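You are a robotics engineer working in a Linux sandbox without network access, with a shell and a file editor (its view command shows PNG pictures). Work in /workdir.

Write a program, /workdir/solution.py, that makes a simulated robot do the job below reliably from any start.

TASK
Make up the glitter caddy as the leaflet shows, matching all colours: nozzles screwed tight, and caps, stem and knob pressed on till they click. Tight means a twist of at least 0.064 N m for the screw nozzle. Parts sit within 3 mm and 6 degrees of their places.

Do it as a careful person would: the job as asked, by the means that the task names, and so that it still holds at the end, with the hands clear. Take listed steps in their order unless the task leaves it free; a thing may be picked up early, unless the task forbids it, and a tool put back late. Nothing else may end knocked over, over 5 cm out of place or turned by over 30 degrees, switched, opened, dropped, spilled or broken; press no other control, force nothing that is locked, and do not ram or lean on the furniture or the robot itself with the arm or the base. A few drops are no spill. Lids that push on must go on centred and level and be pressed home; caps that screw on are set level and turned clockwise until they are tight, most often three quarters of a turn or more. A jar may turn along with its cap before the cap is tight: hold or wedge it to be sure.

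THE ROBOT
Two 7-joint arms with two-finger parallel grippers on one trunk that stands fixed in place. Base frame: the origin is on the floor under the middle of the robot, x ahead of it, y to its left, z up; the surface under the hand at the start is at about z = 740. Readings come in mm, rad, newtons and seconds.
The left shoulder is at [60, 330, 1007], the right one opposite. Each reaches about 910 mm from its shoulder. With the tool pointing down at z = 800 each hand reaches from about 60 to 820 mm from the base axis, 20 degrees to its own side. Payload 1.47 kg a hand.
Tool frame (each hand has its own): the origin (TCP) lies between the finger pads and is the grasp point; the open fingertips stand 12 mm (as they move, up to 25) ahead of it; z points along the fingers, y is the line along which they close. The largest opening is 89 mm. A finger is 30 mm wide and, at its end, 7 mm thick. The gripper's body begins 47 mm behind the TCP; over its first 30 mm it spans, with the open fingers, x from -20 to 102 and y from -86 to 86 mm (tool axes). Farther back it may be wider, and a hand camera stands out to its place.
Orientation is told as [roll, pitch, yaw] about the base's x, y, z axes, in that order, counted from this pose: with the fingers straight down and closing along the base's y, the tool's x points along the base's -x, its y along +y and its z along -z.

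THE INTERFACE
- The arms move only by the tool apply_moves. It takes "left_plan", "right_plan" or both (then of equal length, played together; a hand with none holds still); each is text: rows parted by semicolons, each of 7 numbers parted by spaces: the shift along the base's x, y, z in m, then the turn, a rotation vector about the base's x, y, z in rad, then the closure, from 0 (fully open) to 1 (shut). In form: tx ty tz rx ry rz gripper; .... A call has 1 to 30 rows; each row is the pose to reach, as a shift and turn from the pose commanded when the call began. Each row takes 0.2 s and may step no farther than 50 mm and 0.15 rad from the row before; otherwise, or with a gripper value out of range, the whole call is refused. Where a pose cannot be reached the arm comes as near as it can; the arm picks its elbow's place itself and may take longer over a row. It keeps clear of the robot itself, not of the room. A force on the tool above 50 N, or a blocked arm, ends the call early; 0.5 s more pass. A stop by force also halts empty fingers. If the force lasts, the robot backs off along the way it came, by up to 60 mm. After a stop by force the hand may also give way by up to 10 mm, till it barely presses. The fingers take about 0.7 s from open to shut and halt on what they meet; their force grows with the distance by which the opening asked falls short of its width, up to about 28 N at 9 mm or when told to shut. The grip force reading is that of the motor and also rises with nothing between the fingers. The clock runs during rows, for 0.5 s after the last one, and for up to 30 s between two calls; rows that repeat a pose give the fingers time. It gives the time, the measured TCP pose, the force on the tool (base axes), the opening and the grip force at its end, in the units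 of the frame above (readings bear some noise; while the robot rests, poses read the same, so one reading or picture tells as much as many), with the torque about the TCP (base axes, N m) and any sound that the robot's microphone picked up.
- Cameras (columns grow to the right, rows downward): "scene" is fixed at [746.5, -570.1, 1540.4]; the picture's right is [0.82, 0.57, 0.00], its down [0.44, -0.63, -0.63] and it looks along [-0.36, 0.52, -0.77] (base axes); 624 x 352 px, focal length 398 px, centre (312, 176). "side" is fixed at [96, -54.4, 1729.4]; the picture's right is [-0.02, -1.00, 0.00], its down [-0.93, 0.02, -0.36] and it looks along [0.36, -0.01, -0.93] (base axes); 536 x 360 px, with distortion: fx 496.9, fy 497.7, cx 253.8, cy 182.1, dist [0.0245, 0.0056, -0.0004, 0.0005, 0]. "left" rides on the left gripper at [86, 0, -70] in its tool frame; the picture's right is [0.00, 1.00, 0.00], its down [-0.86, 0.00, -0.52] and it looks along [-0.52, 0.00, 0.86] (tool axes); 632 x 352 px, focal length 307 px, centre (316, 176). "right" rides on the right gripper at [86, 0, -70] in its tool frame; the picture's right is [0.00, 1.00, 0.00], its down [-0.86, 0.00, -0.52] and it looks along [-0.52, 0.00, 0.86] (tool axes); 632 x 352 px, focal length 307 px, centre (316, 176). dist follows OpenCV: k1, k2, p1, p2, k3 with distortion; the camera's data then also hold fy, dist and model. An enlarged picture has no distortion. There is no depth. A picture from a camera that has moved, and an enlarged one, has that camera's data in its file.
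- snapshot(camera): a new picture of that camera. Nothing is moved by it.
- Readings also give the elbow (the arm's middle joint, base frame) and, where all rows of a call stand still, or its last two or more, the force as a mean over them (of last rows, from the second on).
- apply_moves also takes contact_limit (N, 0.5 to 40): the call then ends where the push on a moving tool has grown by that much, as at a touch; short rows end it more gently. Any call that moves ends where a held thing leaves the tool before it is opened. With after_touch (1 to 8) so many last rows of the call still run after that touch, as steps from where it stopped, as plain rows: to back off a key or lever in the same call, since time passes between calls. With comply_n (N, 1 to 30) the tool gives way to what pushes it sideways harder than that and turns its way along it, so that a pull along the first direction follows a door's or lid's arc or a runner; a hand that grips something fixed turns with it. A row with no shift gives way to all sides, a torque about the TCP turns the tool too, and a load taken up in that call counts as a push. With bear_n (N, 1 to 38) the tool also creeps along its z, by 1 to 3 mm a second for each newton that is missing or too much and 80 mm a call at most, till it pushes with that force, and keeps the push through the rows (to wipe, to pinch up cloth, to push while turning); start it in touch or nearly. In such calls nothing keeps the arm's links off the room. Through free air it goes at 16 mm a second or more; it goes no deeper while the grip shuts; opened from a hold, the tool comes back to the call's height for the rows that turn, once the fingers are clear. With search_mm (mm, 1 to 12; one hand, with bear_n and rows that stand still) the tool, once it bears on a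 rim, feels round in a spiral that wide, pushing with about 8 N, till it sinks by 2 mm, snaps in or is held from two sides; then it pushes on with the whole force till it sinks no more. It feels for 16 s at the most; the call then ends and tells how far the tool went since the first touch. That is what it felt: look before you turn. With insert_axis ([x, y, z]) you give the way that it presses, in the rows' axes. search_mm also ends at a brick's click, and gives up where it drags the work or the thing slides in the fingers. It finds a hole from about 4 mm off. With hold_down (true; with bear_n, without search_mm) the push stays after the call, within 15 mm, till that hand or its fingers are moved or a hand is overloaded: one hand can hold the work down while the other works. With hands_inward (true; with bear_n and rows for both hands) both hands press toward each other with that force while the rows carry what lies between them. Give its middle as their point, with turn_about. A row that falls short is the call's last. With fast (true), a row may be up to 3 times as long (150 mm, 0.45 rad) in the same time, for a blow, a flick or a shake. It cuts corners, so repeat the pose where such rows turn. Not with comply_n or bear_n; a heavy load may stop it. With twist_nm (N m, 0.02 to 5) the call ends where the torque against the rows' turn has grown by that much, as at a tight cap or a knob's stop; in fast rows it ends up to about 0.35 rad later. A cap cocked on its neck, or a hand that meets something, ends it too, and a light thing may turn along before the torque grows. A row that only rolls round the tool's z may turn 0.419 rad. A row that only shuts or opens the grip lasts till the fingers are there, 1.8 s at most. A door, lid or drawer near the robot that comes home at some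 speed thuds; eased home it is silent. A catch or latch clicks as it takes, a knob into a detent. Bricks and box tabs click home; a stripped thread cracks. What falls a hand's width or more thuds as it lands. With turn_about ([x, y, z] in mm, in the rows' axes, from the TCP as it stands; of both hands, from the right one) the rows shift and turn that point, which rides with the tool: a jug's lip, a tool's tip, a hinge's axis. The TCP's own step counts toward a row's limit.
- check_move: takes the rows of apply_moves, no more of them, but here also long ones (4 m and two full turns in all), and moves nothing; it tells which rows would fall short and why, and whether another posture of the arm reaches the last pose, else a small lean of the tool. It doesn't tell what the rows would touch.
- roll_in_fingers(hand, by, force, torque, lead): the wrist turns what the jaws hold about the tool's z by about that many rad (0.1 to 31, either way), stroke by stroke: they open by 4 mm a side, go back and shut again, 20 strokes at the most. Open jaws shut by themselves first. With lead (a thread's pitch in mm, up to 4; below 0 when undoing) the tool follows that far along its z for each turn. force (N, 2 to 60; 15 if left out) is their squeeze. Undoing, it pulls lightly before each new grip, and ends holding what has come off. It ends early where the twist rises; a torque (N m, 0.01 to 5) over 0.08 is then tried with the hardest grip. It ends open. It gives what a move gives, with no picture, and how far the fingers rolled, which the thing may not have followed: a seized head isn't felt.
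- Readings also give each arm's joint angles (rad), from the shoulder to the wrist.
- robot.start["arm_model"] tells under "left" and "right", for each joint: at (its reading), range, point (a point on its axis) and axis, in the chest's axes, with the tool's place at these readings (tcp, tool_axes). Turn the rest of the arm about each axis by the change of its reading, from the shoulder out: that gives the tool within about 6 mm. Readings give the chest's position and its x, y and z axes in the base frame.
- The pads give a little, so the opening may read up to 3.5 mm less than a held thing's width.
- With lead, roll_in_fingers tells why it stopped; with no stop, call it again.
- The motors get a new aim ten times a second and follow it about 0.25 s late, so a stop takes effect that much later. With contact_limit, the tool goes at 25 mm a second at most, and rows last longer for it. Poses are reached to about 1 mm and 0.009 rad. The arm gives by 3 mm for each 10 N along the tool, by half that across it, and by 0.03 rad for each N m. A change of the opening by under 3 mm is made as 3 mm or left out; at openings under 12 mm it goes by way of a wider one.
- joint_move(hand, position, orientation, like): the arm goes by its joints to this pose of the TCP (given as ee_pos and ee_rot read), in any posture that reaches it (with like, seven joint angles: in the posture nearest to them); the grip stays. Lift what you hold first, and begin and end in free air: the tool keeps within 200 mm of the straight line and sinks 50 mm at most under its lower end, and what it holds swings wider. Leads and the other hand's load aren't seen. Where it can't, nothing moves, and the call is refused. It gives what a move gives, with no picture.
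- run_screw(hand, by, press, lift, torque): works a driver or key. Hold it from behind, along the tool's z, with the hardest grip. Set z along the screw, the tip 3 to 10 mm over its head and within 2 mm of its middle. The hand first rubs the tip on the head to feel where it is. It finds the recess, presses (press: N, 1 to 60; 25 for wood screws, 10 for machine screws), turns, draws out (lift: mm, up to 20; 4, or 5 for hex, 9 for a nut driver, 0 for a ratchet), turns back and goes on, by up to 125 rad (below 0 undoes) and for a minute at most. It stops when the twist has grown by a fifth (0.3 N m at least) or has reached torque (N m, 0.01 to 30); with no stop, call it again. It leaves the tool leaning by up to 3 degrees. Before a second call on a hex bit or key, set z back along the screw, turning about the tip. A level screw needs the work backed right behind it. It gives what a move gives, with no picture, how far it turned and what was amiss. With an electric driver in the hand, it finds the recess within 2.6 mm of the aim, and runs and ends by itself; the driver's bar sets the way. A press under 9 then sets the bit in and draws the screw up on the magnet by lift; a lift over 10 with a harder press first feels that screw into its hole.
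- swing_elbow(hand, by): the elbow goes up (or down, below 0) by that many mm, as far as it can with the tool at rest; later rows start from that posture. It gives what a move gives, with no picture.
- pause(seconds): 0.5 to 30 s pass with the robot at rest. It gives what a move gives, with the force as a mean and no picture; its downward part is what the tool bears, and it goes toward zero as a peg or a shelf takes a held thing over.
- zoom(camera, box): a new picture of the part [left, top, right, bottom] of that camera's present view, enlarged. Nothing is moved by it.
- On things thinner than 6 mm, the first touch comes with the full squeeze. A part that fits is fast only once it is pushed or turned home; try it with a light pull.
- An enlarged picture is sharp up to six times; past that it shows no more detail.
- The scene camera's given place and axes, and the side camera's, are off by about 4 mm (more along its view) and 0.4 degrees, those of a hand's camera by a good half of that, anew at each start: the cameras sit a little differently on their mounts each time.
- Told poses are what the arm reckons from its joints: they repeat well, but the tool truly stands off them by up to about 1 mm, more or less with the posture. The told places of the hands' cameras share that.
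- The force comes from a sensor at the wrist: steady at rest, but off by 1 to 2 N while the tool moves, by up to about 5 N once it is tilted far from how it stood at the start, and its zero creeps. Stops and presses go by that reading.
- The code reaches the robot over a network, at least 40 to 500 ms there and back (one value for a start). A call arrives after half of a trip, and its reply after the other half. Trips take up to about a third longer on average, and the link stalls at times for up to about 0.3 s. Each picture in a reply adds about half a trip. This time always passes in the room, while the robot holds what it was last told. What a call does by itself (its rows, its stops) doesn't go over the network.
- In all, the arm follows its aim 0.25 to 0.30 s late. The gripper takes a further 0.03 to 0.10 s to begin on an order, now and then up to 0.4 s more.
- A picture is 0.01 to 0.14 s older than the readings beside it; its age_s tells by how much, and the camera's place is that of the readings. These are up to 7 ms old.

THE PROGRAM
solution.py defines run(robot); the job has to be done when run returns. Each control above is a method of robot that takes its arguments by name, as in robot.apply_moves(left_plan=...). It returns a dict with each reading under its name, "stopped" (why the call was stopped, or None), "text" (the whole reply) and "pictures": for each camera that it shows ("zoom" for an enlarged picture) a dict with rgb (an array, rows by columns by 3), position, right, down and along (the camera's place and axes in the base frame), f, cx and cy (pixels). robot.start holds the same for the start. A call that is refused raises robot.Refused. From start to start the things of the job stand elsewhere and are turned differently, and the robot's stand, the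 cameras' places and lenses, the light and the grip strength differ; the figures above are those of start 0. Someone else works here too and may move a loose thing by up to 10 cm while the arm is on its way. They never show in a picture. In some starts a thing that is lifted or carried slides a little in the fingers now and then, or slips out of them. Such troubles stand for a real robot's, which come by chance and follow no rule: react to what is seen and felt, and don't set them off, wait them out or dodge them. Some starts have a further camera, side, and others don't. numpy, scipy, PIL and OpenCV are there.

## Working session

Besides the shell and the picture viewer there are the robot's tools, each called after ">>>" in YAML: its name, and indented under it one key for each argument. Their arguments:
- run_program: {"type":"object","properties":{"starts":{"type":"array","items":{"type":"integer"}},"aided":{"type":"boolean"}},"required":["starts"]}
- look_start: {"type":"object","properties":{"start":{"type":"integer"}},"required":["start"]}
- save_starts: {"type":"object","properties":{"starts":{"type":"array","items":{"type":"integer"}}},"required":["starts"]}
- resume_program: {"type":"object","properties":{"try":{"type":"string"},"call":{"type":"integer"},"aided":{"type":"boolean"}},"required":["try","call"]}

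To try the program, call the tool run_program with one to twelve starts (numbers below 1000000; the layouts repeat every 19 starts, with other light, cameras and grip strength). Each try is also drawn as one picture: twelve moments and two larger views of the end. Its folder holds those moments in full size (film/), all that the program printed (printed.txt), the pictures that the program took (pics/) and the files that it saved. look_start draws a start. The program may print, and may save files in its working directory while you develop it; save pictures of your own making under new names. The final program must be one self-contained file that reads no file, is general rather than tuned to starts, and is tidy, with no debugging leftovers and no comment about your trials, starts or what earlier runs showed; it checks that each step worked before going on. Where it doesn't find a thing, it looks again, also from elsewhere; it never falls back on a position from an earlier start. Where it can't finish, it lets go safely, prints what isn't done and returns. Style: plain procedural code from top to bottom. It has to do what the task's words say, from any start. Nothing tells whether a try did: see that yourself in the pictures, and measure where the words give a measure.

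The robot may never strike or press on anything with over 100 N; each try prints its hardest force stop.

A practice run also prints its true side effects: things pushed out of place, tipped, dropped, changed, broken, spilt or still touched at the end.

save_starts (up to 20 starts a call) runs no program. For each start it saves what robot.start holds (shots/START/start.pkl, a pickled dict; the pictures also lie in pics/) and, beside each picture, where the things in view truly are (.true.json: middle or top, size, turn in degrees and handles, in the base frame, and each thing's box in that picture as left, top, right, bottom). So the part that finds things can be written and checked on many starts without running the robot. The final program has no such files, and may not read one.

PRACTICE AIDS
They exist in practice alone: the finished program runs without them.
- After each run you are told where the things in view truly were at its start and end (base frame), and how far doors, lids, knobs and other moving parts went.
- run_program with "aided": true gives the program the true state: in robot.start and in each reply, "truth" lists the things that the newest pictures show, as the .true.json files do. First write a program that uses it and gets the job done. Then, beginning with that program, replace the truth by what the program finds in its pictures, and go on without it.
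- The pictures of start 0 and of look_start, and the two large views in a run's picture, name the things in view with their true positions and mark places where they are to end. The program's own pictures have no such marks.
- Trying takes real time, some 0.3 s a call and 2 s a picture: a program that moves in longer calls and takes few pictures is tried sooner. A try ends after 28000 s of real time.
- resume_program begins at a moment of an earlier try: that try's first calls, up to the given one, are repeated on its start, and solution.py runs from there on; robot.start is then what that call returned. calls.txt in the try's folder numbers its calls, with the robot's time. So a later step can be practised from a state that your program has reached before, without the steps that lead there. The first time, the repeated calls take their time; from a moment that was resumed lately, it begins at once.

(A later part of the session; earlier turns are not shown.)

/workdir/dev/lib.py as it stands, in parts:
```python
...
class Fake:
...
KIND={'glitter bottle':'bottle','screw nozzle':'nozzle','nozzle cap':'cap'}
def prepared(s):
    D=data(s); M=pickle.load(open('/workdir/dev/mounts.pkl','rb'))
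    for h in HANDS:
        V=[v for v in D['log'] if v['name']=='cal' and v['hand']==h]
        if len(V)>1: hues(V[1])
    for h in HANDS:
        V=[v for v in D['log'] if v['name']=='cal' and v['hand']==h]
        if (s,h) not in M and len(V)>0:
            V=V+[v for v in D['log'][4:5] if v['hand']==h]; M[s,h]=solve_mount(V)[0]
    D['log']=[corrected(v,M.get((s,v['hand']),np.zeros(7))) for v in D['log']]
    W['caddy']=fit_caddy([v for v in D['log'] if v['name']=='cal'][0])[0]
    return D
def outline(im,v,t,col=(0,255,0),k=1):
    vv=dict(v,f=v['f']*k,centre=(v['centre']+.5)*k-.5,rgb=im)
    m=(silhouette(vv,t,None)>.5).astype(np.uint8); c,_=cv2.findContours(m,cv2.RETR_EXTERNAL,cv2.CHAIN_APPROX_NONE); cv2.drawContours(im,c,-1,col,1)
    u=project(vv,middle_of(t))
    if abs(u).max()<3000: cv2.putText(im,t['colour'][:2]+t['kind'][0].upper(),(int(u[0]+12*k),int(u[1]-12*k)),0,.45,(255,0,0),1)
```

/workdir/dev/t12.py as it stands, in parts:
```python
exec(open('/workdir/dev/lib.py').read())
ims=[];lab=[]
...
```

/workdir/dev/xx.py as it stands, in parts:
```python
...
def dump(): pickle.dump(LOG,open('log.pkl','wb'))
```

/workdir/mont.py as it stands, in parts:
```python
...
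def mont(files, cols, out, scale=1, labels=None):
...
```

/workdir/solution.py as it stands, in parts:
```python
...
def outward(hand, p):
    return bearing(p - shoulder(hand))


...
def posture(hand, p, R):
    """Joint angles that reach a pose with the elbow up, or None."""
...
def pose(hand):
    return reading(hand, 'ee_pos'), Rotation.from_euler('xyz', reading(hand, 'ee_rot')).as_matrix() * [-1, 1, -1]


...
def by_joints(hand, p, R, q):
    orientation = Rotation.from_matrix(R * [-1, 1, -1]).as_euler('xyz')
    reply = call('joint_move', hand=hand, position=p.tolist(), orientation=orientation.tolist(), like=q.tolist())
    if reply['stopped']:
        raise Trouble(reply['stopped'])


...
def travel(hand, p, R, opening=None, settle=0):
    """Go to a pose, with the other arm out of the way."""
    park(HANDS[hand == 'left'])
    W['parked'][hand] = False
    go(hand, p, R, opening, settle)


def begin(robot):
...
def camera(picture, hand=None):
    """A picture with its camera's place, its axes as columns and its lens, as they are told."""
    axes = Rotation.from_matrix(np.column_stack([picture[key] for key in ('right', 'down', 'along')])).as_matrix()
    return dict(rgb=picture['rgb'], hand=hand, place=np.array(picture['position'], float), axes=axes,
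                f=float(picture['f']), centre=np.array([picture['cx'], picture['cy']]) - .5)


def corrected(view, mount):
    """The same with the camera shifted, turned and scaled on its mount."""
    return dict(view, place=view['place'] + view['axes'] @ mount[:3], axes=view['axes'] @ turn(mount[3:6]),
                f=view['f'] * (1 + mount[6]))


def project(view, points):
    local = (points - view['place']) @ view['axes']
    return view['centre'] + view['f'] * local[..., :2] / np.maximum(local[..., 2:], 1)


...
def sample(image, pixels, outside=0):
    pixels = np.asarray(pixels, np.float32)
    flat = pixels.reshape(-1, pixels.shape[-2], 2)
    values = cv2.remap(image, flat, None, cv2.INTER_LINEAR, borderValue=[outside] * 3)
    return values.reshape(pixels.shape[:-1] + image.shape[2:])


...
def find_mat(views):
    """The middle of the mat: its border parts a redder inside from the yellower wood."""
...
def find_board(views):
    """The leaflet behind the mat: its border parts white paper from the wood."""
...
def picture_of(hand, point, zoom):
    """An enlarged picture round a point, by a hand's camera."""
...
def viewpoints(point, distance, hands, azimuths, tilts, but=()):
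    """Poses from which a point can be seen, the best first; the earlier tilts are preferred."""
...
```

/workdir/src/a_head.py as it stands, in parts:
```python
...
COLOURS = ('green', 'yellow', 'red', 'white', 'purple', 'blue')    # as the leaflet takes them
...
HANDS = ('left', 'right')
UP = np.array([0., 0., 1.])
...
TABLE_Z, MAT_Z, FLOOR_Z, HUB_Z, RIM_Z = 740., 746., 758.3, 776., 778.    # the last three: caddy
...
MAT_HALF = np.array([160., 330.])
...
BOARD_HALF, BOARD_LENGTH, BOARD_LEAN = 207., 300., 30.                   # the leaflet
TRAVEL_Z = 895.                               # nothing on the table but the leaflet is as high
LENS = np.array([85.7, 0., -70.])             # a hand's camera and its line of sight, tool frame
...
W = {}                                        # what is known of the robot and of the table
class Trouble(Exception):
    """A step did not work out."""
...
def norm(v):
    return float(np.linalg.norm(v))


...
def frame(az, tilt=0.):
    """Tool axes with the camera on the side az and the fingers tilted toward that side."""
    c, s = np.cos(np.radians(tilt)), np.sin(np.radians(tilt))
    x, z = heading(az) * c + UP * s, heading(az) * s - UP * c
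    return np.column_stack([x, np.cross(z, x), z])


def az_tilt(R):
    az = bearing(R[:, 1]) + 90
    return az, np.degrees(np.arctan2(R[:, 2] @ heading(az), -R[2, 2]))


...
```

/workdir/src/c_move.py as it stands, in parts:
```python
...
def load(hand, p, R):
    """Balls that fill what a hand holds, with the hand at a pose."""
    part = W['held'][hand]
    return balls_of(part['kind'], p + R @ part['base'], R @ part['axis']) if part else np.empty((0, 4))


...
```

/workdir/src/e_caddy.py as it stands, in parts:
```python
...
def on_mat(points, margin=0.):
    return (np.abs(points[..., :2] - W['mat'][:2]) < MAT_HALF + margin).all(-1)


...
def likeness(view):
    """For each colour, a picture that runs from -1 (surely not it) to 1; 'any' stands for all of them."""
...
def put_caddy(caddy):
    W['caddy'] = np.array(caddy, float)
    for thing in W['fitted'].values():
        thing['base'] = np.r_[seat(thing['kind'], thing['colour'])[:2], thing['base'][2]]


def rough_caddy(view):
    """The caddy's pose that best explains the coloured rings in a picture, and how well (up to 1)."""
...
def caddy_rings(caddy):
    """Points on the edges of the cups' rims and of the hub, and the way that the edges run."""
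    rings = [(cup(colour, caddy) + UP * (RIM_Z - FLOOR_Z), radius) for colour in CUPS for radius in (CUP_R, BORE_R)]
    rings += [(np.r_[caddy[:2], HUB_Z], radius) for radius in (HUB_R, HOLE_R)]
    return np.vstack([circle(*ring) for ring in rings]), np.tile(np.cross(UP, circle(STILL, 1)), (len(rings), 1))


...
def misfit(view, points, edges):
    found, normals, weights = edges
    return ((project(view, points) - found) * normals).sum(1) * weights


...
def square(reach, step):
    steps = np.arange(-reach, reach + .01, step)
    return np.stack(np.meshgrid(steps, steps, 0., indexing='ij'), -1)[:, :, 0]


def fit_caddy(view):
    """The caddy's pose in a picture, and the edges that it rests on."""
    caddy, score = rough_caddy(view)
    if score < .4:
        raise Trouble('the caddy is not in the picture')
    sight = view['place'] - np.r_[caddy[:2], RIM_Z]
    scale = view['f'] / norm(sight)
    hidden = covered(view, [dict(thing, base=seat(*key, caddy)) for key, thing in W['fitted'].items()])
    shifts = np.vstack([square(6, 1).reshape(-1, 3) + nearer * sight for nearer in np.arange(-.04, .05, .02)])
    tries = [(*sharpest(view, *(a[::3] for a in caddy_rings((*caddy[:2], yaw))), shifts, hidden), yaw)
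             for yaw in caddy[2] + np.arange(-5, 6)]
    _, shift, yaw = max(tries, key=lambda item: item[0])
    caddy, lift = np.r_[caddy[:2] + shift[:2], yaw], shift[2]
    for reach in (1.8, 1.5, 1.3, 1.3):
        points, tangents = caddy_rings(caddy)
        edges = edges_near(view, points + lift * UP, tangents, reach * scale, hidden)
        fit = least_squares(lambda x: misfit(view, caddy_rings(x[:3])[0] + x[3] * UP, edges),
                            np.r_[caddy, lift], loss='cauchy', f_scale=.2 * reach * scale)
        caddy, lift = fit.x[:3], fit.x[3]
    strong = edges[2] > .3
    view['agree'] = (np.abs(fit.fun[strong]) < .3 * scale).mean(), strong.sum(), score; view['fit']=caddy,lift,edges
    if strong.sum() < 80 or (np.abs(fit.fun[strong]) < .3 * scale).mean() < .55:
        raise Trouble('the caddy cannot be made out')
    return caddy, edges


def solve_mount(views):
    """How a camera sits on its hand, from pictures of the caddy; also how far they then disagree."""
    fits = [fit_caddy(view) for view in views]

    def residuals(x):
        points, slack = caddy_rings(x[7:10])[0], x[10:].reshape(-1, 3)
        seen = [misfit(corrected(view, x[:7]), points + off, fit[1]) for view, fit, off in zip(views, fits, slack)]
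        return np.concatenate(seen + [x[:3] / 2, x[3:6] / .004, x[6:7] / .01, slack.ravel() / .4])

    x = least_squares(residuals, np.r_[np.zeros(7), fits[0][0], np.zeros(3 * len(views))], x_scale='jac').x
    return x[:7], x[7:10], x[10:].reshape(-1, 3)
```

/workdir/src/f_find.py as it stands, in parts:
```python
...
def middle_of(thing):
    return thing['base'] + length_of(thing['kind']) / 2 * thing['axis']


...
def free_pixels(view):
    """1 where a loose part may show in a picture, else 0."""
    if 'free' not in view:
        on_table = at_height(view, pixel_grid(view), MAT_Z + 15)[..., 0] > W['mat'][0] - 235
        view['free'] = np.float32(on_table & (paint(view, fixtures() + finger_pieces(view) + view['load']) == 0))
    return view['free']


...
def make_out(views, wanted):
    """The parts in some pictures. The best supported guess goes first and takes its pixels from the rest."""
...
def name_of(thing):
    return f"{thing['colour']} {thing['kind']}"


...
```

View /workdir/v/a.png

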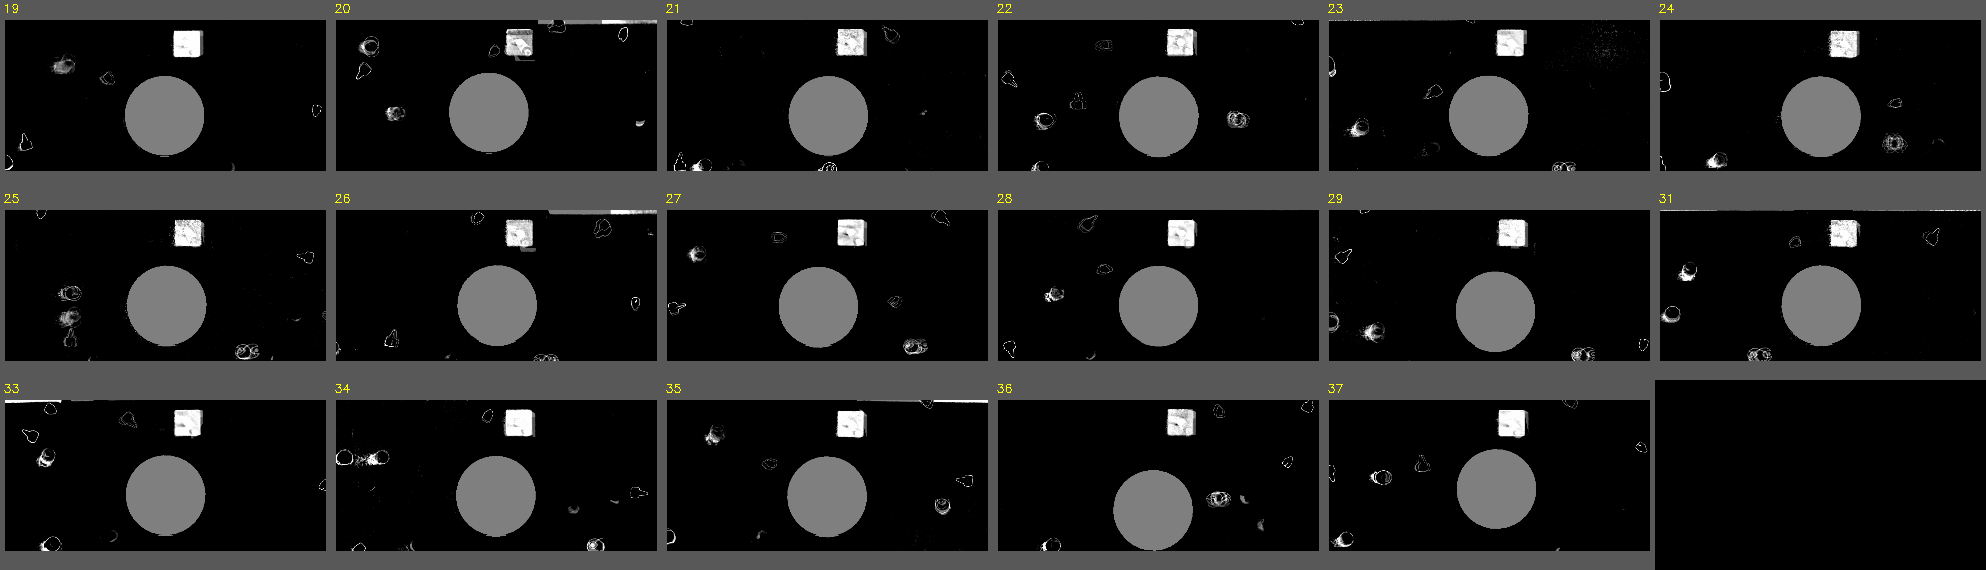

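```bash
cd /workdir && cat >> src/f_find.py <<'E'


def find_block(views):
    """The middle of the top of the wooden block on the mat, or None."""
    plane = np.r_[W['mat'][:2], BLOCK_Z] + square(MAT_HALF[1], 2)
    total, count = np.zeros((2, *plane.shape[:2]))
    for view in views:
        pixels = project(view, plane)
        total += sample(likeness(view)['wood'] * free_pixels(view), pixels)
        count += sample(free_pixels(view), pixels)
    wood = np.where(on_mat(plane, -8), total / np.maximum(count, 1), -.3)
    score = cv2.blur(wood, (25, 25)) - cv2.blur(wood, (35, 35))
    best = np.unravel_index(score.argmax(), score.shape)
    return plane[best] if score[best] > .35 else None
E
sed -i 's/^TABLE_Z, MAT_Z, FLOOR_Z, HUB_Z, RIM_Z = .*/TABLE_Z, MAT_Z, BLOCK_Z = 740., 746., 762.\nFLOOR_Z, HUB_Z, RIM_Z = 758.3, 776., 778.                                # the caddy/' src/a_head.py
cat > src/h_look.py <<'E'
# ---------------------------------------------------------------- looking

ALL_ROUND = np.arange(0, 360, 30)


def look(point, distance, zoom, hands=HANDS, azimuths=ALL_ROUND, tilts=(31, 15, 0, -15)):
    """A picture of a point, from the best place that a hand can get to."""
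    for hand, p, R in viewpoints(point, distance, hands, azimuths, tilts)[:3]:
        try:
            travel(hand, p, R, settle=2)
            return picture_of(hand, point, zoom)
        except Trouble as trouble:
            print(f'could not get to a viewpoint: {trouble}')
    raise Trouble('there is no place to look from')


def overview(shift=0., azimuths=(0, 180)):
    """Pictures that cover the mat and the table round it."""
    views = []
    for row, y in enumerate((270, 0, -270)):
        for x in (-165, 0, 165)[::(-1) ** row]:
            for distance, choices in ((430, azimuths), (360, ALL_ROUND)):
                try:
                    point = W['mat'] + [x + shift * np.sign(x), y + shift * np.sign(y), 0]
                    views.append(look(point, distance, distance / 215, HANDS, choices, (31, 20, 10, 0, -10)))
                    break
                except Trouble:
                    continue
    return views


def find_caddy(hand):
    """Find the caddy afresh, from high above."""
    for y in (0, 120, -120):
        caddy, score = rough_caddy(look(W['mat'] + [30, y, 0], 430, 1.6, [hand]))
        if score > .4:
            return put_caddy(caddy)
    raise Trouble('the caddy is not to be found')


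def calibrate(hand):
    """Find how a camera sits on its hand, from pictures of the caddy from all sides."""
    for _ in range(3):
        find_caddy(hand)
        centre, views = np.r_[W['caddy'][:2], RIM_Z], []
        for az, distance in ((-120, 240), (-60, 380), (0, 240), (60, 380), (120, 240)):
            try:
                view = look(centre, distance, distance / 150, [hand], outward(hand, centre) + az + np.array([0, -15, 15]))
                views.append((view, *fit_caddy(view)))
            except Trouble:
                continue
        if len(views) >= 4:
            mount, caddy, slack = solve_mount(views)
            if np.abs(slack).max() < 1.3:
                W['mount'][hand] = mount
                return put_caddy(caddy)
    raise Trouble(f'the {hand} camera cannot be calibrated')


def get_bearings():
    """Find the mat, the leaflet and the caddy, free the arms and calibrate their cameras."""
    pictures = W['robot'].start['pictures']
    views = [camera(pictures[name]) for name in ('left', 'right', 'scene')]
    W['mat'] = find_mat(views)[0]
    W['wall'], W['board'] = W['mat'][1] - WALL_GAP, find_board(views)
    here = pose('right')[0]
    by_joints('right', here, frame(0), posture('right', here, frame(0)))
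    for hand in HANDS[::-1]:
        calibrate(hand)
E
python - <<'E'
s=open('/workdir/src/e_caddy.py').read()
old=s[s.index("def solve_mount"):]
new='''def solve_mount(fits):
    """How a camera sits on its hand, from (picture, caddy, edges); also how far the pictures then disagree."""
    def residuals(x):
        points, slack = caddy_rings(x[7:10])[0], x[10:].reshape(-1, 3)
        seen = [misfit(corrected(view, x[:7]), points + off, edges) for (view, _, edges), off in zip(fits, slack)]
        return np.concatenate(seen + [x[:3] / 2, x[3:6] / .004, x[6:7] / .01, slack.ravel() / .4])

    x = least_squares(residuals, np.r_[np.zeros(7), fits[0][1], np.zeros(3 * len(fits))], x_scale='jac').x
    return x[:7], x[7:10], x[10:].reshape(-1, 3)
'''
s=s.replace(old,new).replace("""    view['agree'] = (np.abs(fit.fun[strong]) < .3 * scale).mean(), strong.sum(), score; view['fit']=caddy,lift,edges\n""","")
open('/workdir/src/e_caddy.py','w').write(s)
s=open('/workdir/src/a_head.py').read()
s=s.replace("TRAVEL_Z = 895.","WALL_GAP = 681.                               # from the middle of the mat to the wall on the right\nTRAVEL_Z = 895.")
open('/workdir/src/a_head.py','w').write(s)
s=open('/workdir/dev/lib.py').read()
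s=s.replace("solve_mount(V)[0]","solve_mount([(v,*fit_caddy(v)) for v in V])[0]")
open('/workdir/dev/lib.py','w').write(s)
E
cat > dev/e15.py <<'E'
import pickle
LOG=[]
def keep(v,**k): LOG.append(dict({a:b for a,b in v.items() if a not in('likeness','free')},truth=W['now'].get('truth'),**k))
def run(robot):
    try: run2(robot)
    except Trouble as e: print('TROUBLE',e)
    pickle.dump(dict(log=LOG,W={k:v for k,v in W.items() if k not in('robot','now')},start={k:v for k,v in robot.start.items() if k!='pictures'}),open('close.pkl','wb'))
    print(W['now']['time_s'])
def run2(robot):
    begin(robot); get_bearings(); V=overview(); [keep(v,name='tile') for v in V]
    W['mat']=find_mat(V)[0]; W['board']=find_board(V); W['block']=find_block(V)
    wanted=[dict(kind=k,colour=c) for k in ('bottle','nozzle','cap') for c in COLOURS]+[dict(kind='knob',colour='pink')]
    W['things']=sum((make_out(V,[w for w in wanted if w['kind'] in ks]) for ks in (('bottle','knob'),('nozzle',),('cap',))),[])
    print(len(V),len(W['things']),W['now']['time_s'])
    W['things'].append(dict(kind='stem',colour='wood',base=W['block']-11*UP,axis=UP))
    for t in sorted(W['things'],key=lambda t:t['base'][1]):
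        P=middle_of(t) if t['kind']!='stem' else t['base']+UP*95; z=2.5 if t['kind'] in('bottle','stem') else 3.5
        try:
            v=look(P,200,z,tilts=(0,15,-15,31)); keep(v,name='a',thing=t); az=az_tilt(v['tool'][1])[0]
            v=look(P,140,z*.7,[v['hand']],az+np.array([60,-60,90,-90,30,-30]),(0,15,31,-15)); keep(v,name='b',thing=t)
            if t['kind']=='stem': v=look(t['base']+UP*60,230,1.8,tilts=(-35,-25)); keep(v,name='side',thing=t)
        except Trouble as e: print(name_of(t),P.round(),e)
E
cat src/*.py dev/e15.py > solution.py; python -c "import solution"
```

```text
(no output)
```

>>> run_program:
  starts: [38,39,40,41,44,45,47,49,51,53,55,56]
  aided: true

```text
start 38: the program ran to its end; ended at 287 s after 166 calls; force stops 0; side effects: none; picture: runs/024_start38/film.png
truly, at the start (base frame, mm): cup caddy middle [491.0, -16.0, 762.0], turned -90.0 degrees; glitter bottle middle [594.0, 112.0, 777.0], turned -176.0 degrees; glitter bottle middle [639.0, -142.0, 761.0], turned -38.0 degrees; glitter bottle middle [586.0, -334.0, 777.0], turned -15.0 degrees; glitter bottle middle [596.0, 231.0, 777.0], turned -152.0 degrees; glitter bottle middle [548.0, 245.0, 777.0], turned 23.0 degrees; glitter bottle middle [391.0, -214.0, 777.0], turned 105.0 degrees; screw nozzle middle [442.0, 208.0, 756.0], turned 49.0 degrees; nozzle cap middle [466.0, -259.0, 753.0], turned 42.0 degrees; screw nozzle middle [542.0, -295.0, 756.0], turned 11.0 degrees; nozzle cap middle [481.0, 288.0, 753.0], turned -3.0 degrees; screw nozzle middle [267.0, -128.0, 755.0], turned -151.0 degrees; nozzle cap middle [416.0, -127.0, 753.0], turned 14.0 degrees; screw nozzle middle [396.0, -402.0, 750.0], turned 120.0 degrees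; nozzle cap middle [444.0, -167.0, 753.0], turned -99.0 degrees; screw nozzle middle [357.0, -34.0, 756.0], turned 5.0 degrees
truly, at the end (base frame, mm): cup caddy middle [491.0, -16.0, 762.0], turned -90.0 degrees; glitter bottle middle [594.0, 112.0, 777.0], turned -176.0 degrees; glitter bottle middle [639.0, -142.0, 761.0], turned -38.0 degrees; glitter bottle middle [586.0, -334.0, 777.0], turned -15.0 degrees; glitter bottle middle [596.0, 231.0, 777.0], turned -152.0 degrees; glitter bottle middle [548.0, 245.0, 777.0], turned 23.0 degrees; glitter bottle middle [391.0, -214.0, 777.0], turned 105.0 degrees; screw nozzle middle [442.0, 208.0, 756.0], turned 49.0 degrees; nozzle cap middle [466.0, -259.0, 753.0], turned 42.0 degrees; screw nozzle middle [542.0, -295.0, 756.0], turned 11.0 degrees; nozzle cap middle [481.0, 288.0, 753.0], turned -3.0 degrees; screw nozzle middle [267.0, -128.0, 755.0], turned -151.0 degrees; nozzle cap middle [416.0, -127.0, 753.0], turned 14.0 degrees; screw nozzle middle [396.0, -402.0, 750.0], turned 120.0 degrees; nozzle cap middle [444.0, -167.0, 753.0], turned -99.0 degrees; screw nozzle middle [357.0, -34.0, 756.0], turned 5.0 degrees
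9 19 100.8
285.8

start 39: the program ran to its end; ended at 335 s after 188 calls; force stops 0; side effects: none; picture: runs/024_start39/film.png
truly, at the start (base frame, mm): cup caddy middle [436.0, 123.0, 762.0], turned 20.0 degrees; glitter bottle middle [588.0, 53.0, 761.0], turned 68.0 degrees; glitter bottle middle [588.0, 296.0, 761.0], turned 114.0 degrees; glitter bottle middle [305.0, -113.0, 777.0], turned 16.0 degrees; glitter bottle middle [589.0, 234.0, 761.0], turned -97.0 degrees; glitter bottle middle [449.0, 424.0, 777.0], turned 141.0 degrees; glitter bottle middle [436.0, -62.0, 777.0], turned -107.0 degrees; screw nozzle middle [279.0, 439.0, 756.0], turned -13.0 degrees; nozzle cap middle [453.0, -207.0, 747.0], turned 34.0 degrees; screw nozzle middle [356.0, -129.0, 756.0], turned 49.0 degrees; nozzle cap middle [268.0, 395.0, 753.0], turned 62.0 degrees; screw nozzle middle [257.0, 257.0, 756.0], turned 30.0 degrees; nozzle cap middle [314.0, 133.0, 753.0], turned 45.0 degrees; screw nozzle middle [532.0, -237.0, 750.0], turned 109.0 degrees; nozzle cap middle [412.0, 339.0, 753.0], turned 45.0 degrees; screw nozzle middle [251.0, -98.0, 756.0], turned 96.0 degrees
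truly, at the end (base frame, mm): cup caddy middle [436.0, 123.0, 762.0], turned 20.0 degrees; glitter bottle middle [588.0, 53.0, 761.0], turned 68.0 degrees; glitter bottle middle [588.0, 296.0, 761.0], turned 114.0 degrees; glitter bottle middle [305.0, -113.0, 777.0], turned 16.0 degrees; glitter bottle middle [589.0, 234.0, 761.0], turned -97.0 degrees; glitter bottle middle [449.0, 424.0, 777.0], turned 141.0 degrees; glitter bottle middle [436.0, -62.0, 777.0], turned -107.0 degrees; screw nozzle middle [279.0, 439.0, 756.0], turned -13.0 degrees; nozzle cap middle [453.0, -207.0, 747.0], turned 34.0 degrees; screw nozzle middle [356.0, -129.0, 756.0], turned 49.0 degrees; nozzle cap middle [268.0, 395.0, 753.0], turned 62.0 degrees; nozzle cap middle [314.0, 133.0, 753.0], turned 45.0 degrees; screw nozzle middle [532.0, -237.0, 750.0], turned 109.0 degrees; nozzle cap middle [412.0, 339.0, 753.0], turned 45.0 degrees; screw nozzle middle [251.0, -98.0, 756.0], turned 96.0 degrees; nozzle cap middle [527.0, -128.0, 753.0], turned -27.0 degrees
9 19 107.0
333.9

start 40: the program ran to its end; ended at 257 s after 167 calls; force stops 0; side effects: none; picture: runs/024_start40/film.png
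truly, at the start (base frame, mm): cup caddy middle [490.0, 90.0, 762.0], turned -90.0 degrees; glitter bottle middle [592.0, -89.0, 777.0], turned -97.0 degrees; glitter bottle middle [601.0, 92.0, 777.0], turned -62.0 degrees; glitter bottle middle [540.0, -290.0, 752.0], turned 177.0 degrees; glitter bottle middle [607.0, 238.0, 777.0], turned 176.0 degrees; glitter bottle middle [495.0, 285.0, 777.0], turned -101.0 degrees; glitter bottle middle [592.0, -157.0, 777.0], turned -149.0 degrees; screw nozzle middle [406.0, 411.0, 756.0], turned 46.0 degrees; nozzle cap middle [427.0, -215.0, 753.0], turned -141.0 degrees; screw nozzle middle [583.0, -205.0, 756.0], turned 3.0 degrees; nozzle cap middle [577.0, 448.0, 747.0], turned 125.0 degrees; screw nozzle middle [325.0, 211.0, 756.0], turned 46.0 degrees; nozzle cap middle [304.0, -193.0, 753.0], turned -76.0 degrees; screw nozzle middle [364.0, -105.0, 756.0], turned -74.0 degrees; nozzle cap middle [326.0, 355.0, 753.0], turned -61.0 degrees; screw nozzle middle [327.0, -68.0, 756.0], turned -16.0 degrees
truly, at the end (base frame, mm): cup caddy middle [490.0, 90.0, 762.0], turned -90.0 degrees; glitter bottle middle [592.0, -89.0, 777.0], turned -97.0 degrees; glitter bottle middle [601.0, 92.0, 777.0], turned -62.0 degrees; glitter bottle middle [540.0, -290.0, 752.0], turned 177.0 degrees; glitter bottle middle [607.0, 238.0, 777.0], turned 176.0 degrees; glitter bottle middle [495.0, 285.0, 777.0], turned -101.0 degrees; glitter bottle middle [592.0, -157.0, 777.0], turned -149.0 degrees; screw nozzle middle [406.0, 411.0, 756.0], turned 46.0 degrees; nozzle cap middle [427.0, -215.0, 753.0], turned -141.0 degrees; screw nozzle middle [583.0, -205.0, 756.0], turned 3.0 degrees; nozzle cap middle [577.0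, 448.0, 747.0], turned 125.0 degrees; screw nozzle middle [325.0, 211.0, 756.0], turned 46.0 degrees; nozzle cap middle [304.0, -193.0, 753.0], turned -76.0 degrees; screw nozzle middle [375.0, -172.0, 756.0], turned -171.0 degrees; nozzle cap middle [326.0, 355.0, 753.0], turned -61.0 degrees; screw nozzle middle [327.0, -68.0, 756.0], turned -16.0 degrees
9 19 88.0
256.8

start 41: the simulator could not run this start; take another

start 44: the program ran to its end; ended at 279 s after 164 calls; force stops 0; side effects: none; picture: runs/024_start44/film.png
truly, at the start (base frame, mm): cup caddy middle [544.0, 40.0, 762.0], turned -90.0 degrees; glitter bottle middle [656.0, -105.0, 777.0], turned -72.0 degrees; glitter bottle middle [638.0, 201.0, 777.0], turned 177.0 degrees; glitter bottle middle [519.0, -151.0, 777.0], turned -111.0 degrees; glitter bottle middle [654.0, 265.0, 777.0], turned -87.0 degrees; glitter bottle middle [563.0, 299.0, 777.0], turned 133.0 degrees; glitter bottle middle [569.0, -151.0, 777.0], turned -7.0 degrees; screw nozzle middle [323.0, -44.0, 750.0], turned 132.0 degrees; nozzle cap middle [511.0, -269.0, 753.0], turned 90.0 degrees; screw nozzle middle [608.0, -152.0, 756.0], turned 88.0 degrees; nozzle cap middle [563.0, 365.0, 753.0], turned -15.0 degrees; screw nozzle middle [445.0, 317.0, 756.0], turned -10.0 degrees; nozzle cap middle [361.0, -210.0, 753.0], turned 75.0 degrees; screw nozzle middle [428.0, -249.0, 756.0], turned 70.0 degrees; nozzle cap middle [608.0, 387.0, 747.0], turned -111.0 degrees; screw nozzle middle [392.0, -144.0, 756.0], turned -51.0 degrees
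truly, at the end (base frame, mm): cup caddy middle [544.0, 40.0, 762.0], turned -90.0 degrees; glitter bottle middle [656.0, -105.0, 777.0], turned -72.0 degrees; glitter bottle middle [638.0, 201.0, 777.0], turned 177.0 degrees; glitter bottle middle [519.0, -151.0, 777.0], turned -111.0 degrees; glitter bottle middle [654.0, 265.0, 777.0], turned -87.0 degrees; glitter bottle middle [563.0, 299.0, 777.0], turned 133.0 degrees; glitter bottle middle [569.0, -151.0, 777.0], turned -7.0 degrees; screw nozzle middle [323.0, -44.0, 750.0], turned 132.0 degrees; nozzle cap middle [511.0, -269.0, 753.0], turned 90.0 degrees; screw nozzle middle [608.0, -152.0, 756.0], turned 88.0 degrees; nozzle cap middle [563.0, 365.0, 753.0], turned -15.0 degrees; screw nozzle middle [445.0, 317.0, 756.0], turned -10.0 degrees; nozzle cap middle [384.0, -268.0, 753.0], turned 29.0 degrees; screw nozzle middle [428.0, -249.0, 756.0], turned 70.0 degrees; nozzle cap middle [608.0, 387.0, 747.0], turned -111.0 degrees; screw nozzle middle [392.0, -144.0, 756.0], turned -51.0 degrees
9 19 88.4
278.8

start 45: the program ran to its end; ended at 325 s after 173 calls; force stops 0; side effects: none; picture: runs/024_start45/film.png
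truly, at the start (base frame, mm): cup caddy middle [440.0, 140.0, 762.0], turned -90.0 degrees; glitter bottle middle [588.0, 130.0, 762.0], turned 115.0 degrees; glitter bottle middle [552.0, 240.0, 777.0], turned -146.0 degrees; glitter bottle middle [323.0, -235.0, 752.0], turned 6.0 degrees; glitter bottle middle [549.0, 47.0, 777.0], turned -98.0 degrees; glitter bottle middle [544.0, 397.0, 777.0], turned 44.0 degrees; glitter bottle middle [526.0, -187.0, 777.0], turned -88.0 degrees; screw nozzle middle [489.0, 500.0, 750.0], turned -2.0 degrees; nozzle cap middle [525.0, -130.0, 753.0], turned 48.0 degrees; screw nozzle middle [504.0, -70.0, 756.0], turned -13.0 degrees; nozzle cap middle [434.0, 416.0, 753.0], turned -10.0 degrees; screw nozzle middle [286.0, 348.0, 756.0], turned 125.0 degrees; nozzle cap middle [267.0, 101.0, 753.0], turned -18.0 degrees; screw nozzle middle [481.0, -206.0, 748.0], turned -76.0 degrees; nozzle cap middle [301.0, -31.0, 753.0], turned -16.0 degrees; screw nozzle middle [379.0, 4.0, 756.0], turned -97.0 degrees
truly, at the end (base frame, mm): cup caddy middle [440.0, 140.0, 762.0], turned -90.0 degrees; glitter bottle middle [588.0, 130.0, 762.0], turned 115.0 degrees; glitter bottle middle [552.0, 240.0, 777.0], turned -146.0 degrees; glitter bottle middle [323.0, -235.0, 752.0], turned 6.0 degrees; glitter bottle middle [549.0, 47.0, 777.0], turned -98.0 degrees; glitter bottle middle [544.0, 397.0, 777.0], turned 44.0 degrees; glitter bottle middle [554.0, -146.0, 759.0], turned -13.0 degrees; screw nozzle middle [489.0, 500.0, 750.0], turned -2.0 degrees; nozzle cap middle [503.0, -117.0, 753.0], turned 45.0 degrees; screw nozzle middle [504.0, -70.0, 756.0], turned -13.0 degrees; nozzle cap middle [434.0, 416.0, 753.0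], turned -10.0 degrees; screw nozzle middle [286.0, 348.0, 756.0], turned 125.0 degrees; nozzle cap middle [267.0, 101.0, 753.0], turned -18.0 degrees; screw nozzle middle [481.0, -206.0, 748.0], turned -76.0 degrees; nozzle cap middle [301.0, -31.0, 753.0], turned -16.0 degrees; screw nozzle middle [379.0, 4.0, 756.0], turned -97.0 degrees
9 19 103.6
white cap [245. 228. 754.] there is no place to look from
white bottle [635. 338. 753.] there is no place to look from
323.8

start 47: the simulator could not run this start; take another

start 49: the program ran to its end; ended at 250 s after 167 calls; force stops 0; side effects: none; picture: runs/024_start49/film.png
truly, at the start (base frame, mm): cup caddy middle [590.0, 190.0, 762.0], turned -90.0 degrees; glitter bottle middle [615.0, 365.0, 777.0], turned -175.0 degrees; glitter bottle middle [661.0, 301.0, 777.0], turned -159.0 degrees; glitter bottle middle [517.0, -66.0, 777.0], turned -85.0 degrees; glitter bottle middle [704.0, 199.0, 777.0], turned 85.0 degrees; glitter bottle middle [650.0, 449.0, 777.0], turned -107.0 degrees; glitter bottle middle [453.0, -80.0, 777.0], turned -177.0 degrees; screw nozzle middle [556.0, 509.0, 756.0], turned -42.0 degrees; nozzle cap middle [656.0, -160.0, 747.0], turned -165.0 degrees; screw nozzle middle [588.0, -61.0, 756.0], turned -124.0 degrees; nozzle cap middle [434.0, 327.0, 753.0], turned -123.0 degrees; screw nozzle middle [457.0, 121.0, 756.0], turned 1.0 degrees; nozzle cap middle [584.0, 42.0, 753.0], turned 120.0 degrees; screw nozzle middle [455.0, 1.0, 756.0], turned -24.0 degrees; nozzle cap middle [536.0, 377.0, 753.0], turned 63.0 degrees; screw nozzle middle [528.0, 61.0, 756.0], turned -177.0 degrees
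truly, at the end (base frame, mm): cup caddy middle [590.0, 190.0, 762.0], turned -90.0 degrees; glitter bottle middle [615.0, 365.0, 777.0], turned -175.0 degrees; glitter bottle middle [661.0, 301.0, 777.0], turned -159.0 degrees; glitter bottle middle [517.0, -66.0, 777.0], turned -85.0 degrees; glitter bottle middle [704.0, 199.0, 777.0], turned 85.0 degrees; glitter bottle middle [650.0, 449.0, 777.0], turned -107.0 degrees; glitter bottle middle [453.0, -80.0, 777.0], turned -177.0 degrees; screw nozzle middle [556.0, 509.0, 756.0], turned -42.0 degrees; nozzle cap middle [656.0, -160.0, 747.0], turned -165.0 degrees; screw nozzle middle [588.0, -61.0, 756.0], turned -124.0 degrees; nozzle cap middle [434.0, 327.0, 753.0], turned -123.0 degrees; screw nozzle middle [457.0, 121.0, 756.0], turned 1.0 degrees; nozzle cap middle [584.0, 42.0, 753.0], turned 120.0 degrees; screw nozzle middle [455.0, 1.0, 756.0], turned -24.0 degrees; nozzle cap middle [536.0, 377.0, 753.0], turned 63.0 degrees; screw nozzle middle [528.0, 61.0, 756.0], turned -177.0 degrees
9 19 86.4
could not get to a viewpoint: there is no free way to a pose
249.8

start 51: the program ran to its end; ended at 251 s after 167 calls; force stops 0; side effects: none; picture: runs/024_start51/film.png
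truly, at the start (base frame, mm): cup caddy middle [540.0, 140.0, 762.0], turned -90.0 degrees; glitter bottle middle [689.0, 222.0, 760.0], turned -94.0 degrees; glitter bottle middle [574.0, 14.0, 777.0], turned 114.0 degrees; glitter bottle middle [571.0, -70.0, 777.0], turned -152.0 degrees; glitter bottle middle [653.0, 159.0, 777.0], turned 60.0 degrees; glitter bottle middle [600.0, 403.0, 777.0], turned 133.0 degrees; glitter bottle middle [562.0, -175.0, 777.0], turned -87.0 degrees; screw nozzle middle [345.0, 329.0, 756.0], turned 11.0 degrees; nozzle cap middle [504.0, -209.0, 747.0], turned -93.0 degrees; screw nozzle middle [402.0, -160.0, 756.0], turned -179.0 degrees; nozzle cap middle [376.0, 462.0, 753.0], turned 43.0 degrees; screw nozzle middle [428.0, 409.0, 756.0], turned -121.0 degrees; nozzle cap middle [322.0, -9.0, 747.0], turned -117.0 degrees; screw nozzle middle [478.0, -115.0, 756.0], turned -3.0 degrees; nozzle cap middle [368.0, 367.0, 753.0], turned -60.0 degrees; screw nozzle middle [498.0, -8.0, 756.0], turned 159.0 degrees
truly, at the end (base frame, mm): cup caddy middle [540.0, 140.0, 762.0], turned -90.0 degrees; glitter bottle middle [689.0, 222.0, 760.0], turned -94.0 degrees; glitter bottle middle [574.0, 14.0, 777.0], turned 114.0 degrees; glitter bottle middle [571.0, -70.0, 777.0], turned -152.0 degrees; glitter bottle middle [653.0, 159.0, 777.0], turned 60.0 degrees; glitter bottle middle [600.0, 403.0, 777.0], turned 133.0 degrees; glitter bottle middle [562.0, -175.0, 777.0], turned -87.0 degrees; screw nozzle middle [345.0, 329.0, 756.0], turned 11.0 degrees; nozzle cap middle [504.0, -209.0, 747.0], turned -93.0 degrees; screw nozzle middle [402.0, -160.0, 756.0], turned -179.0 degrees; nozzle cap middle [376.0, 462.0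, 753.0], turned 43.0 degrees; screw nozzle middle [428.0, 409.0, 756.0], turned -121.0 degrees; nozzle cap middle [322.0, -9.0, 747.0], turned -117.0 degrees; screw nozzle middle [478.0, -115.0, 756.0], turned -3.0 degrees; nozzle cap middle [459.0, 349.0, 753.0], turned -85.0 degrees; screw nozzle middle [498.0, -8.0, 756.0], turned 159.0 degrees
9 19 83.7
250.9

start 53: the program ran to its end; ended at 303 s after 163 calls; force stops 0; side effects: none; picture: runs/024_start53/film.png
truly, at the start (base frame, mm): cup caddy middle [490.0, 90.0, 762.0], turned -90.0 degrees; glitter bottle middle [589.0, -70.0, 777.0], turned 9.0 degrees; glitter bottle middle [592.0, 291.0, 777.0], turned -30.0 degrees; glitter bottle middle [415.0, -211.0, 777.0], turned 42.0 degrees; glitter bottle middle [513.0, 244.0, 777.0], turned 101.0 degrees; glitter bottle middle [493.0, 330.0, 777.0], turned 36.0 degrees; glitter bottle middle [415.0, -142.0, 777.0], turned -48.0 degrees; screw nozzle middle [459.0, 444.0, 750.0], turned 103.0 degrees; nozzle cap middle [362.0, -188.0, 753.0], turned -25.0 degrees; screw nozzle middle [603.0, -178.0, 756.0], turned -138.0 degrees; nozzle cap middle [271.0, 174.0, 747.0], turned -21.0 degrees; screw nozzle middle [484.0, 377.0, 756.0], turned -94.0 degrees; nozzle cap middle [330.0, 73.0, 753.0], turned 150.0 degrees; screw nozzle middle [487.0, -140.0, 756.0], turned -138.0 degrees; nozzle cap middle [273.0, 301.0, 747.0], turned -88.0 degrees; screw nozzle middle [302.0, -39.0, 756.0], turned 114.0 degrees
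truly, at the end (base frame, mm): cup caddy middle [490.0, 90.0, 762.0], turned -90.0 degrees; glitter bottle middle [589.0, -70.0, 777.0], turned 9.0 degrees; glitter bottle middle [592.0, 291.0, 777.0], turned -30.0 degrees; glitter bottle middle [415.0, -211.0, 777.0], turned 42.0 degrees; glitter bottle middle [513.0, 244.0, 777.0], turned 101.0 degrees; glitter bottle middle [493.0, 330.0, 777.0], turned 36.0 degrees; glitter bottle middle [415.0, -142.0, 777.0], turned -48.0 degrees; screw nozzle middle [459.0, 444.0, 750.0], turned 103.0 degrees; nozzle cap middle [362.0, -188.0, 753.0], turned -25.0 degrees; screw nozzle middle [603.0, -178.0, 756.0], turned -138.0 degrees; nozzle cap middle [271.0, 174.0, 747.0], turned -21.0 degrees; screw nozzle middle [484.0, 377.0, 756.0], turned -94.0 degrees; nozzle cap middle [330.0, 73.0, 753.0], turned 150.0 degrees; screw nozzle middle [487.0, -140.0, 756.0], turned -138.0 degrees; nozzle cap middle [273.0, 301.0, 747.0], turned -88.0 degrees; screw nozzle middle [302.0, -39.0, 756.0], turned 114.0 degrees
9 19 100.4
yellow cap [272. 174. 748.] there is no place to look from
302.7

start 55: the program ran to its end; ended at 232 s after 163 calls; force stops 0; side effects: none; picture: runs/024_start55/film.png
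truly, at the start (base frame, mm): cup caddy middle [619.0, 79.0, 762.0], turned -12.0 degrees; glitter bottle middle [595.0, 268.0, 777.0], turned 71.0 degrees; glitter bottle middle [597.0, 212.0, 777.0], turned 74.0 degrees; glitter bottle middle [691.0, -125.0, 777.0], turned -52.0 degrees; glitter bottle middle [650.0, 302.0, 777.0], turned 12.0 degrees; glitter bottle middle [755.0, 362.0, 753.0], turned 92.0 degrees; glitter bottle middle [583.0, -258.0, 772.0], turned 155.0 degrees; screw nozzle middle [533.0, 395.0, 756.0], turned -74.0 degrees; nozzle cap middle [615.0, -213.0, 753.0], turned -54.0 degrees; screw nozzle middle [522.0, -255.0, 750.0], turned -167.0 degrees; nozzle cap middle [522.0, 352.0, 753.0], turned 52.0 degrees; screw nozzle middle [407.0, 395.0, 756.0], turned 63.0 degrees; nozzle cap middle [422.0, 213.0, 753.0], turned -82.0 degrees; screw nozzle middle [716.0, -261.0, 750.0], turned 150.0 degrees; nozzle cap middle [446.0, 365.0, 753.0], turned -28.0 degrees; screw nozzle middle [366.0, -72.0, 750.0], turned -141.0 degrees
truly, at the end (base frame, mm): cup caddy middle [619.0, 79.0, 762.0], turned -12.0 degrees; glitter bottle middle [595.0, 268.0, 777.0], turned 71.0 degrees; glitter bottle middle [597.0, 212.0, 777.0], turned 74.0 degrees; glitter bottle middle [691.0, -125.0, 777.0], turned -52.0 degrees; glitter bottle middle [650.0, 302.0, 777.0], turned 12.0 degrees; glitter bottle middle [755.0, 362.0, 753.0], turned 92.0 degrees; glitter bottle middle [583.0, -258.0, 772.0], turned 155.0 degrees; screw nozzle middle [533.0, 395.0, 756.0], turned -74.0 degrees; nozzle cap middle [615.0, -213.0, 753.0], turned -54.0 degrees; nozzle cap middle [522.0, 352.0, 753.0], turned 52.0 degrees; screw nozzle middle [407.0, 395.0,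 756.0], turned 63.0 degrees; nozzle cap middle [422.0, 213.0, 753.0], turned -82.0 degrees; screw nozzle middle [716.0, -261.0, 750.0], turned 150.0 degrees; nozzle cap middle [446.0, 365.0, 753.0], turned -28.0 degrees; screw nozzle middle [366.0, -72.0, 750.0], turned -141.0 degrees; nozzle cap middle [464.0, -237.0, 753.0], turned -3.0 degrees
9 19 81.3
231.3

start 56: the program ran to its end; ended at 276 s after 170 calls; force stops 0; side effects: none; picture: runs/024_start56/film.png
truly, at the start (base frame, mm): cup caddy middle [500.0, 11.0, 762.0], turned -100.0 degrees; glitter bottle middle [668.0, -118.0, 772.0], turned -75.0 degrees; glitter bottle middle [673.0, -46.0, 752.0], turned 91.0 degrees; glitter bottle middle [477.0, -218.0, 777.0], turned -129.0 degrees; glitter bottle middle [627.0, 143.0, 777.0], turned -13.0 degrees; glitter bottle middle [551.0, 263.0, 777.0], turned -74.0 degrees; glitter bottle middle [602.0, -288.0, 777.0], turned 166.0 degrees; screw nozzle middle [331.0, 251.0, 756.0], turned 30.0 degrees; nozzle cap middle [422.0, -214.0, 753.0], turned 65.0 degrees; screw nozzle middle [471.0, -320.0, 756.0], turned -159.0 degrees; nozzle cap middle [416.0, 304.0, 753.0], turned 48.0 degrees; screw nozzle middle [448.0, -136.0, 756.0], turned 9.0 degrees; nozzle cap middle [324.0, 158.0, 753.0], turned -109.0 degrees; screw nozzle middle [431.0, -319.0, 756.0], turned 140.0 degrees; nozzle cap middle [358.0, 105.0, 753.0], turned 87.0 degrees; screw nozzle middle [335.0, -171.0, 756.0], turned 149.0 degrees
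truly, at the end (base frame, mm): cup caddy middle [500.0, 11.0, 762.0], turned -100.0 degrees; glitter bottle middle [668.0, -118.0, 772.0], turned -75.0 degrees; glitter bottle middle [673.0, -46.0, 752.0], turned 91.0 degrees; glitter bottle middle [477.0, -218.0, 777.0], turned -129.0 degrees; glitter bottle middle [627.0, 143.0, 777.0], turned -13.0 degrees; glitter bottle middle [551.0, 263.0, 777.0], turned -74.0 degrees; glitter bottle middle [602.0, -288.0, 777.0], turned 166.0 degrees; screw nozzle middle [331.0, 251.0, 756.0], turned 30.0 degrees; nozzle cap middle [422.0, -214.0, 753.0], turned 65.0 degrees; screw nozzle middle [471.0, -320.0, 756.0], turned -159.0 degrees; nozzle cap middle [416.0, 304.0, 753.0], turned 48.0 degrees; screw nozzle middle [448.0, -136.0, 756.0], turned 9.0 degrees; nozzle cap middle [324.0, 158.0, 753.0], turned -109.0 degrees; screw nozzle middle [431.0, -319.0, 756.0], turned 140.0 degrees; nozzle cap middle [358.0, 105.0, 753.0], turned 87.0 degrees; screw nozzle middle [335.0, -171.0, 756.0], turned 149.0 degrees
9 19 83.5
276.1
```

```bash
cd /workdir && cat >> dev/lib.py <<'E'
CSETS=[38,39,40,44,45,49,51,53,55,56]
def close(s):
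    D=pickle.load(open(sorted(glob.glob(f'/workdir/runs/*_start{s}/close.pkl'))[-1],'rb')); begin(Fake(D['start'])); W.update(D['W']); return D
def true_of(v,t,d=14):
    nm={'bottle':'glitter bottle','nozzle':'screw nozzle','cap':'nozzle cap'}.get(t['kind'],t['kind'])
    c=[x for x in v['truth'] if nm in x['name'] and norm(middle_of(t)-x['centre'])<d]
    return c[0] if c else None
E
cat > dev/t13.py <<'E'
exec(open('/workdir/dev/lib.py').read())
ims=[]
for s in (38,44,49):
  D=close(s)
  for v in D['log']:
    if v.get('thing',{}).get('kind')=='stem':
        im=v['rgb'][...,::-1].copy(); outline(im,v,v['thing']); ims.append(im); print(s,v['name'],v['thing']['base'],[x for x in v['truth'] if x['name'] not in KIND and 'caddy' not in x['name']])
mont(ims,3,'v/a.png')
E
python dev/t13.py
```

```text
38 a [346.  28. 751.] []
38 b [346.  28. 751.] []
38 side [346.  28. 751.] []
44 a [400.  86. 751.] []
44 b [400.  86. 751.] []
44 side [400.  86. 751.] []
49 a [446. 234. 751.] []
49 b [446. 234. 751.] []
49 side [446. 234. 751.] []
```

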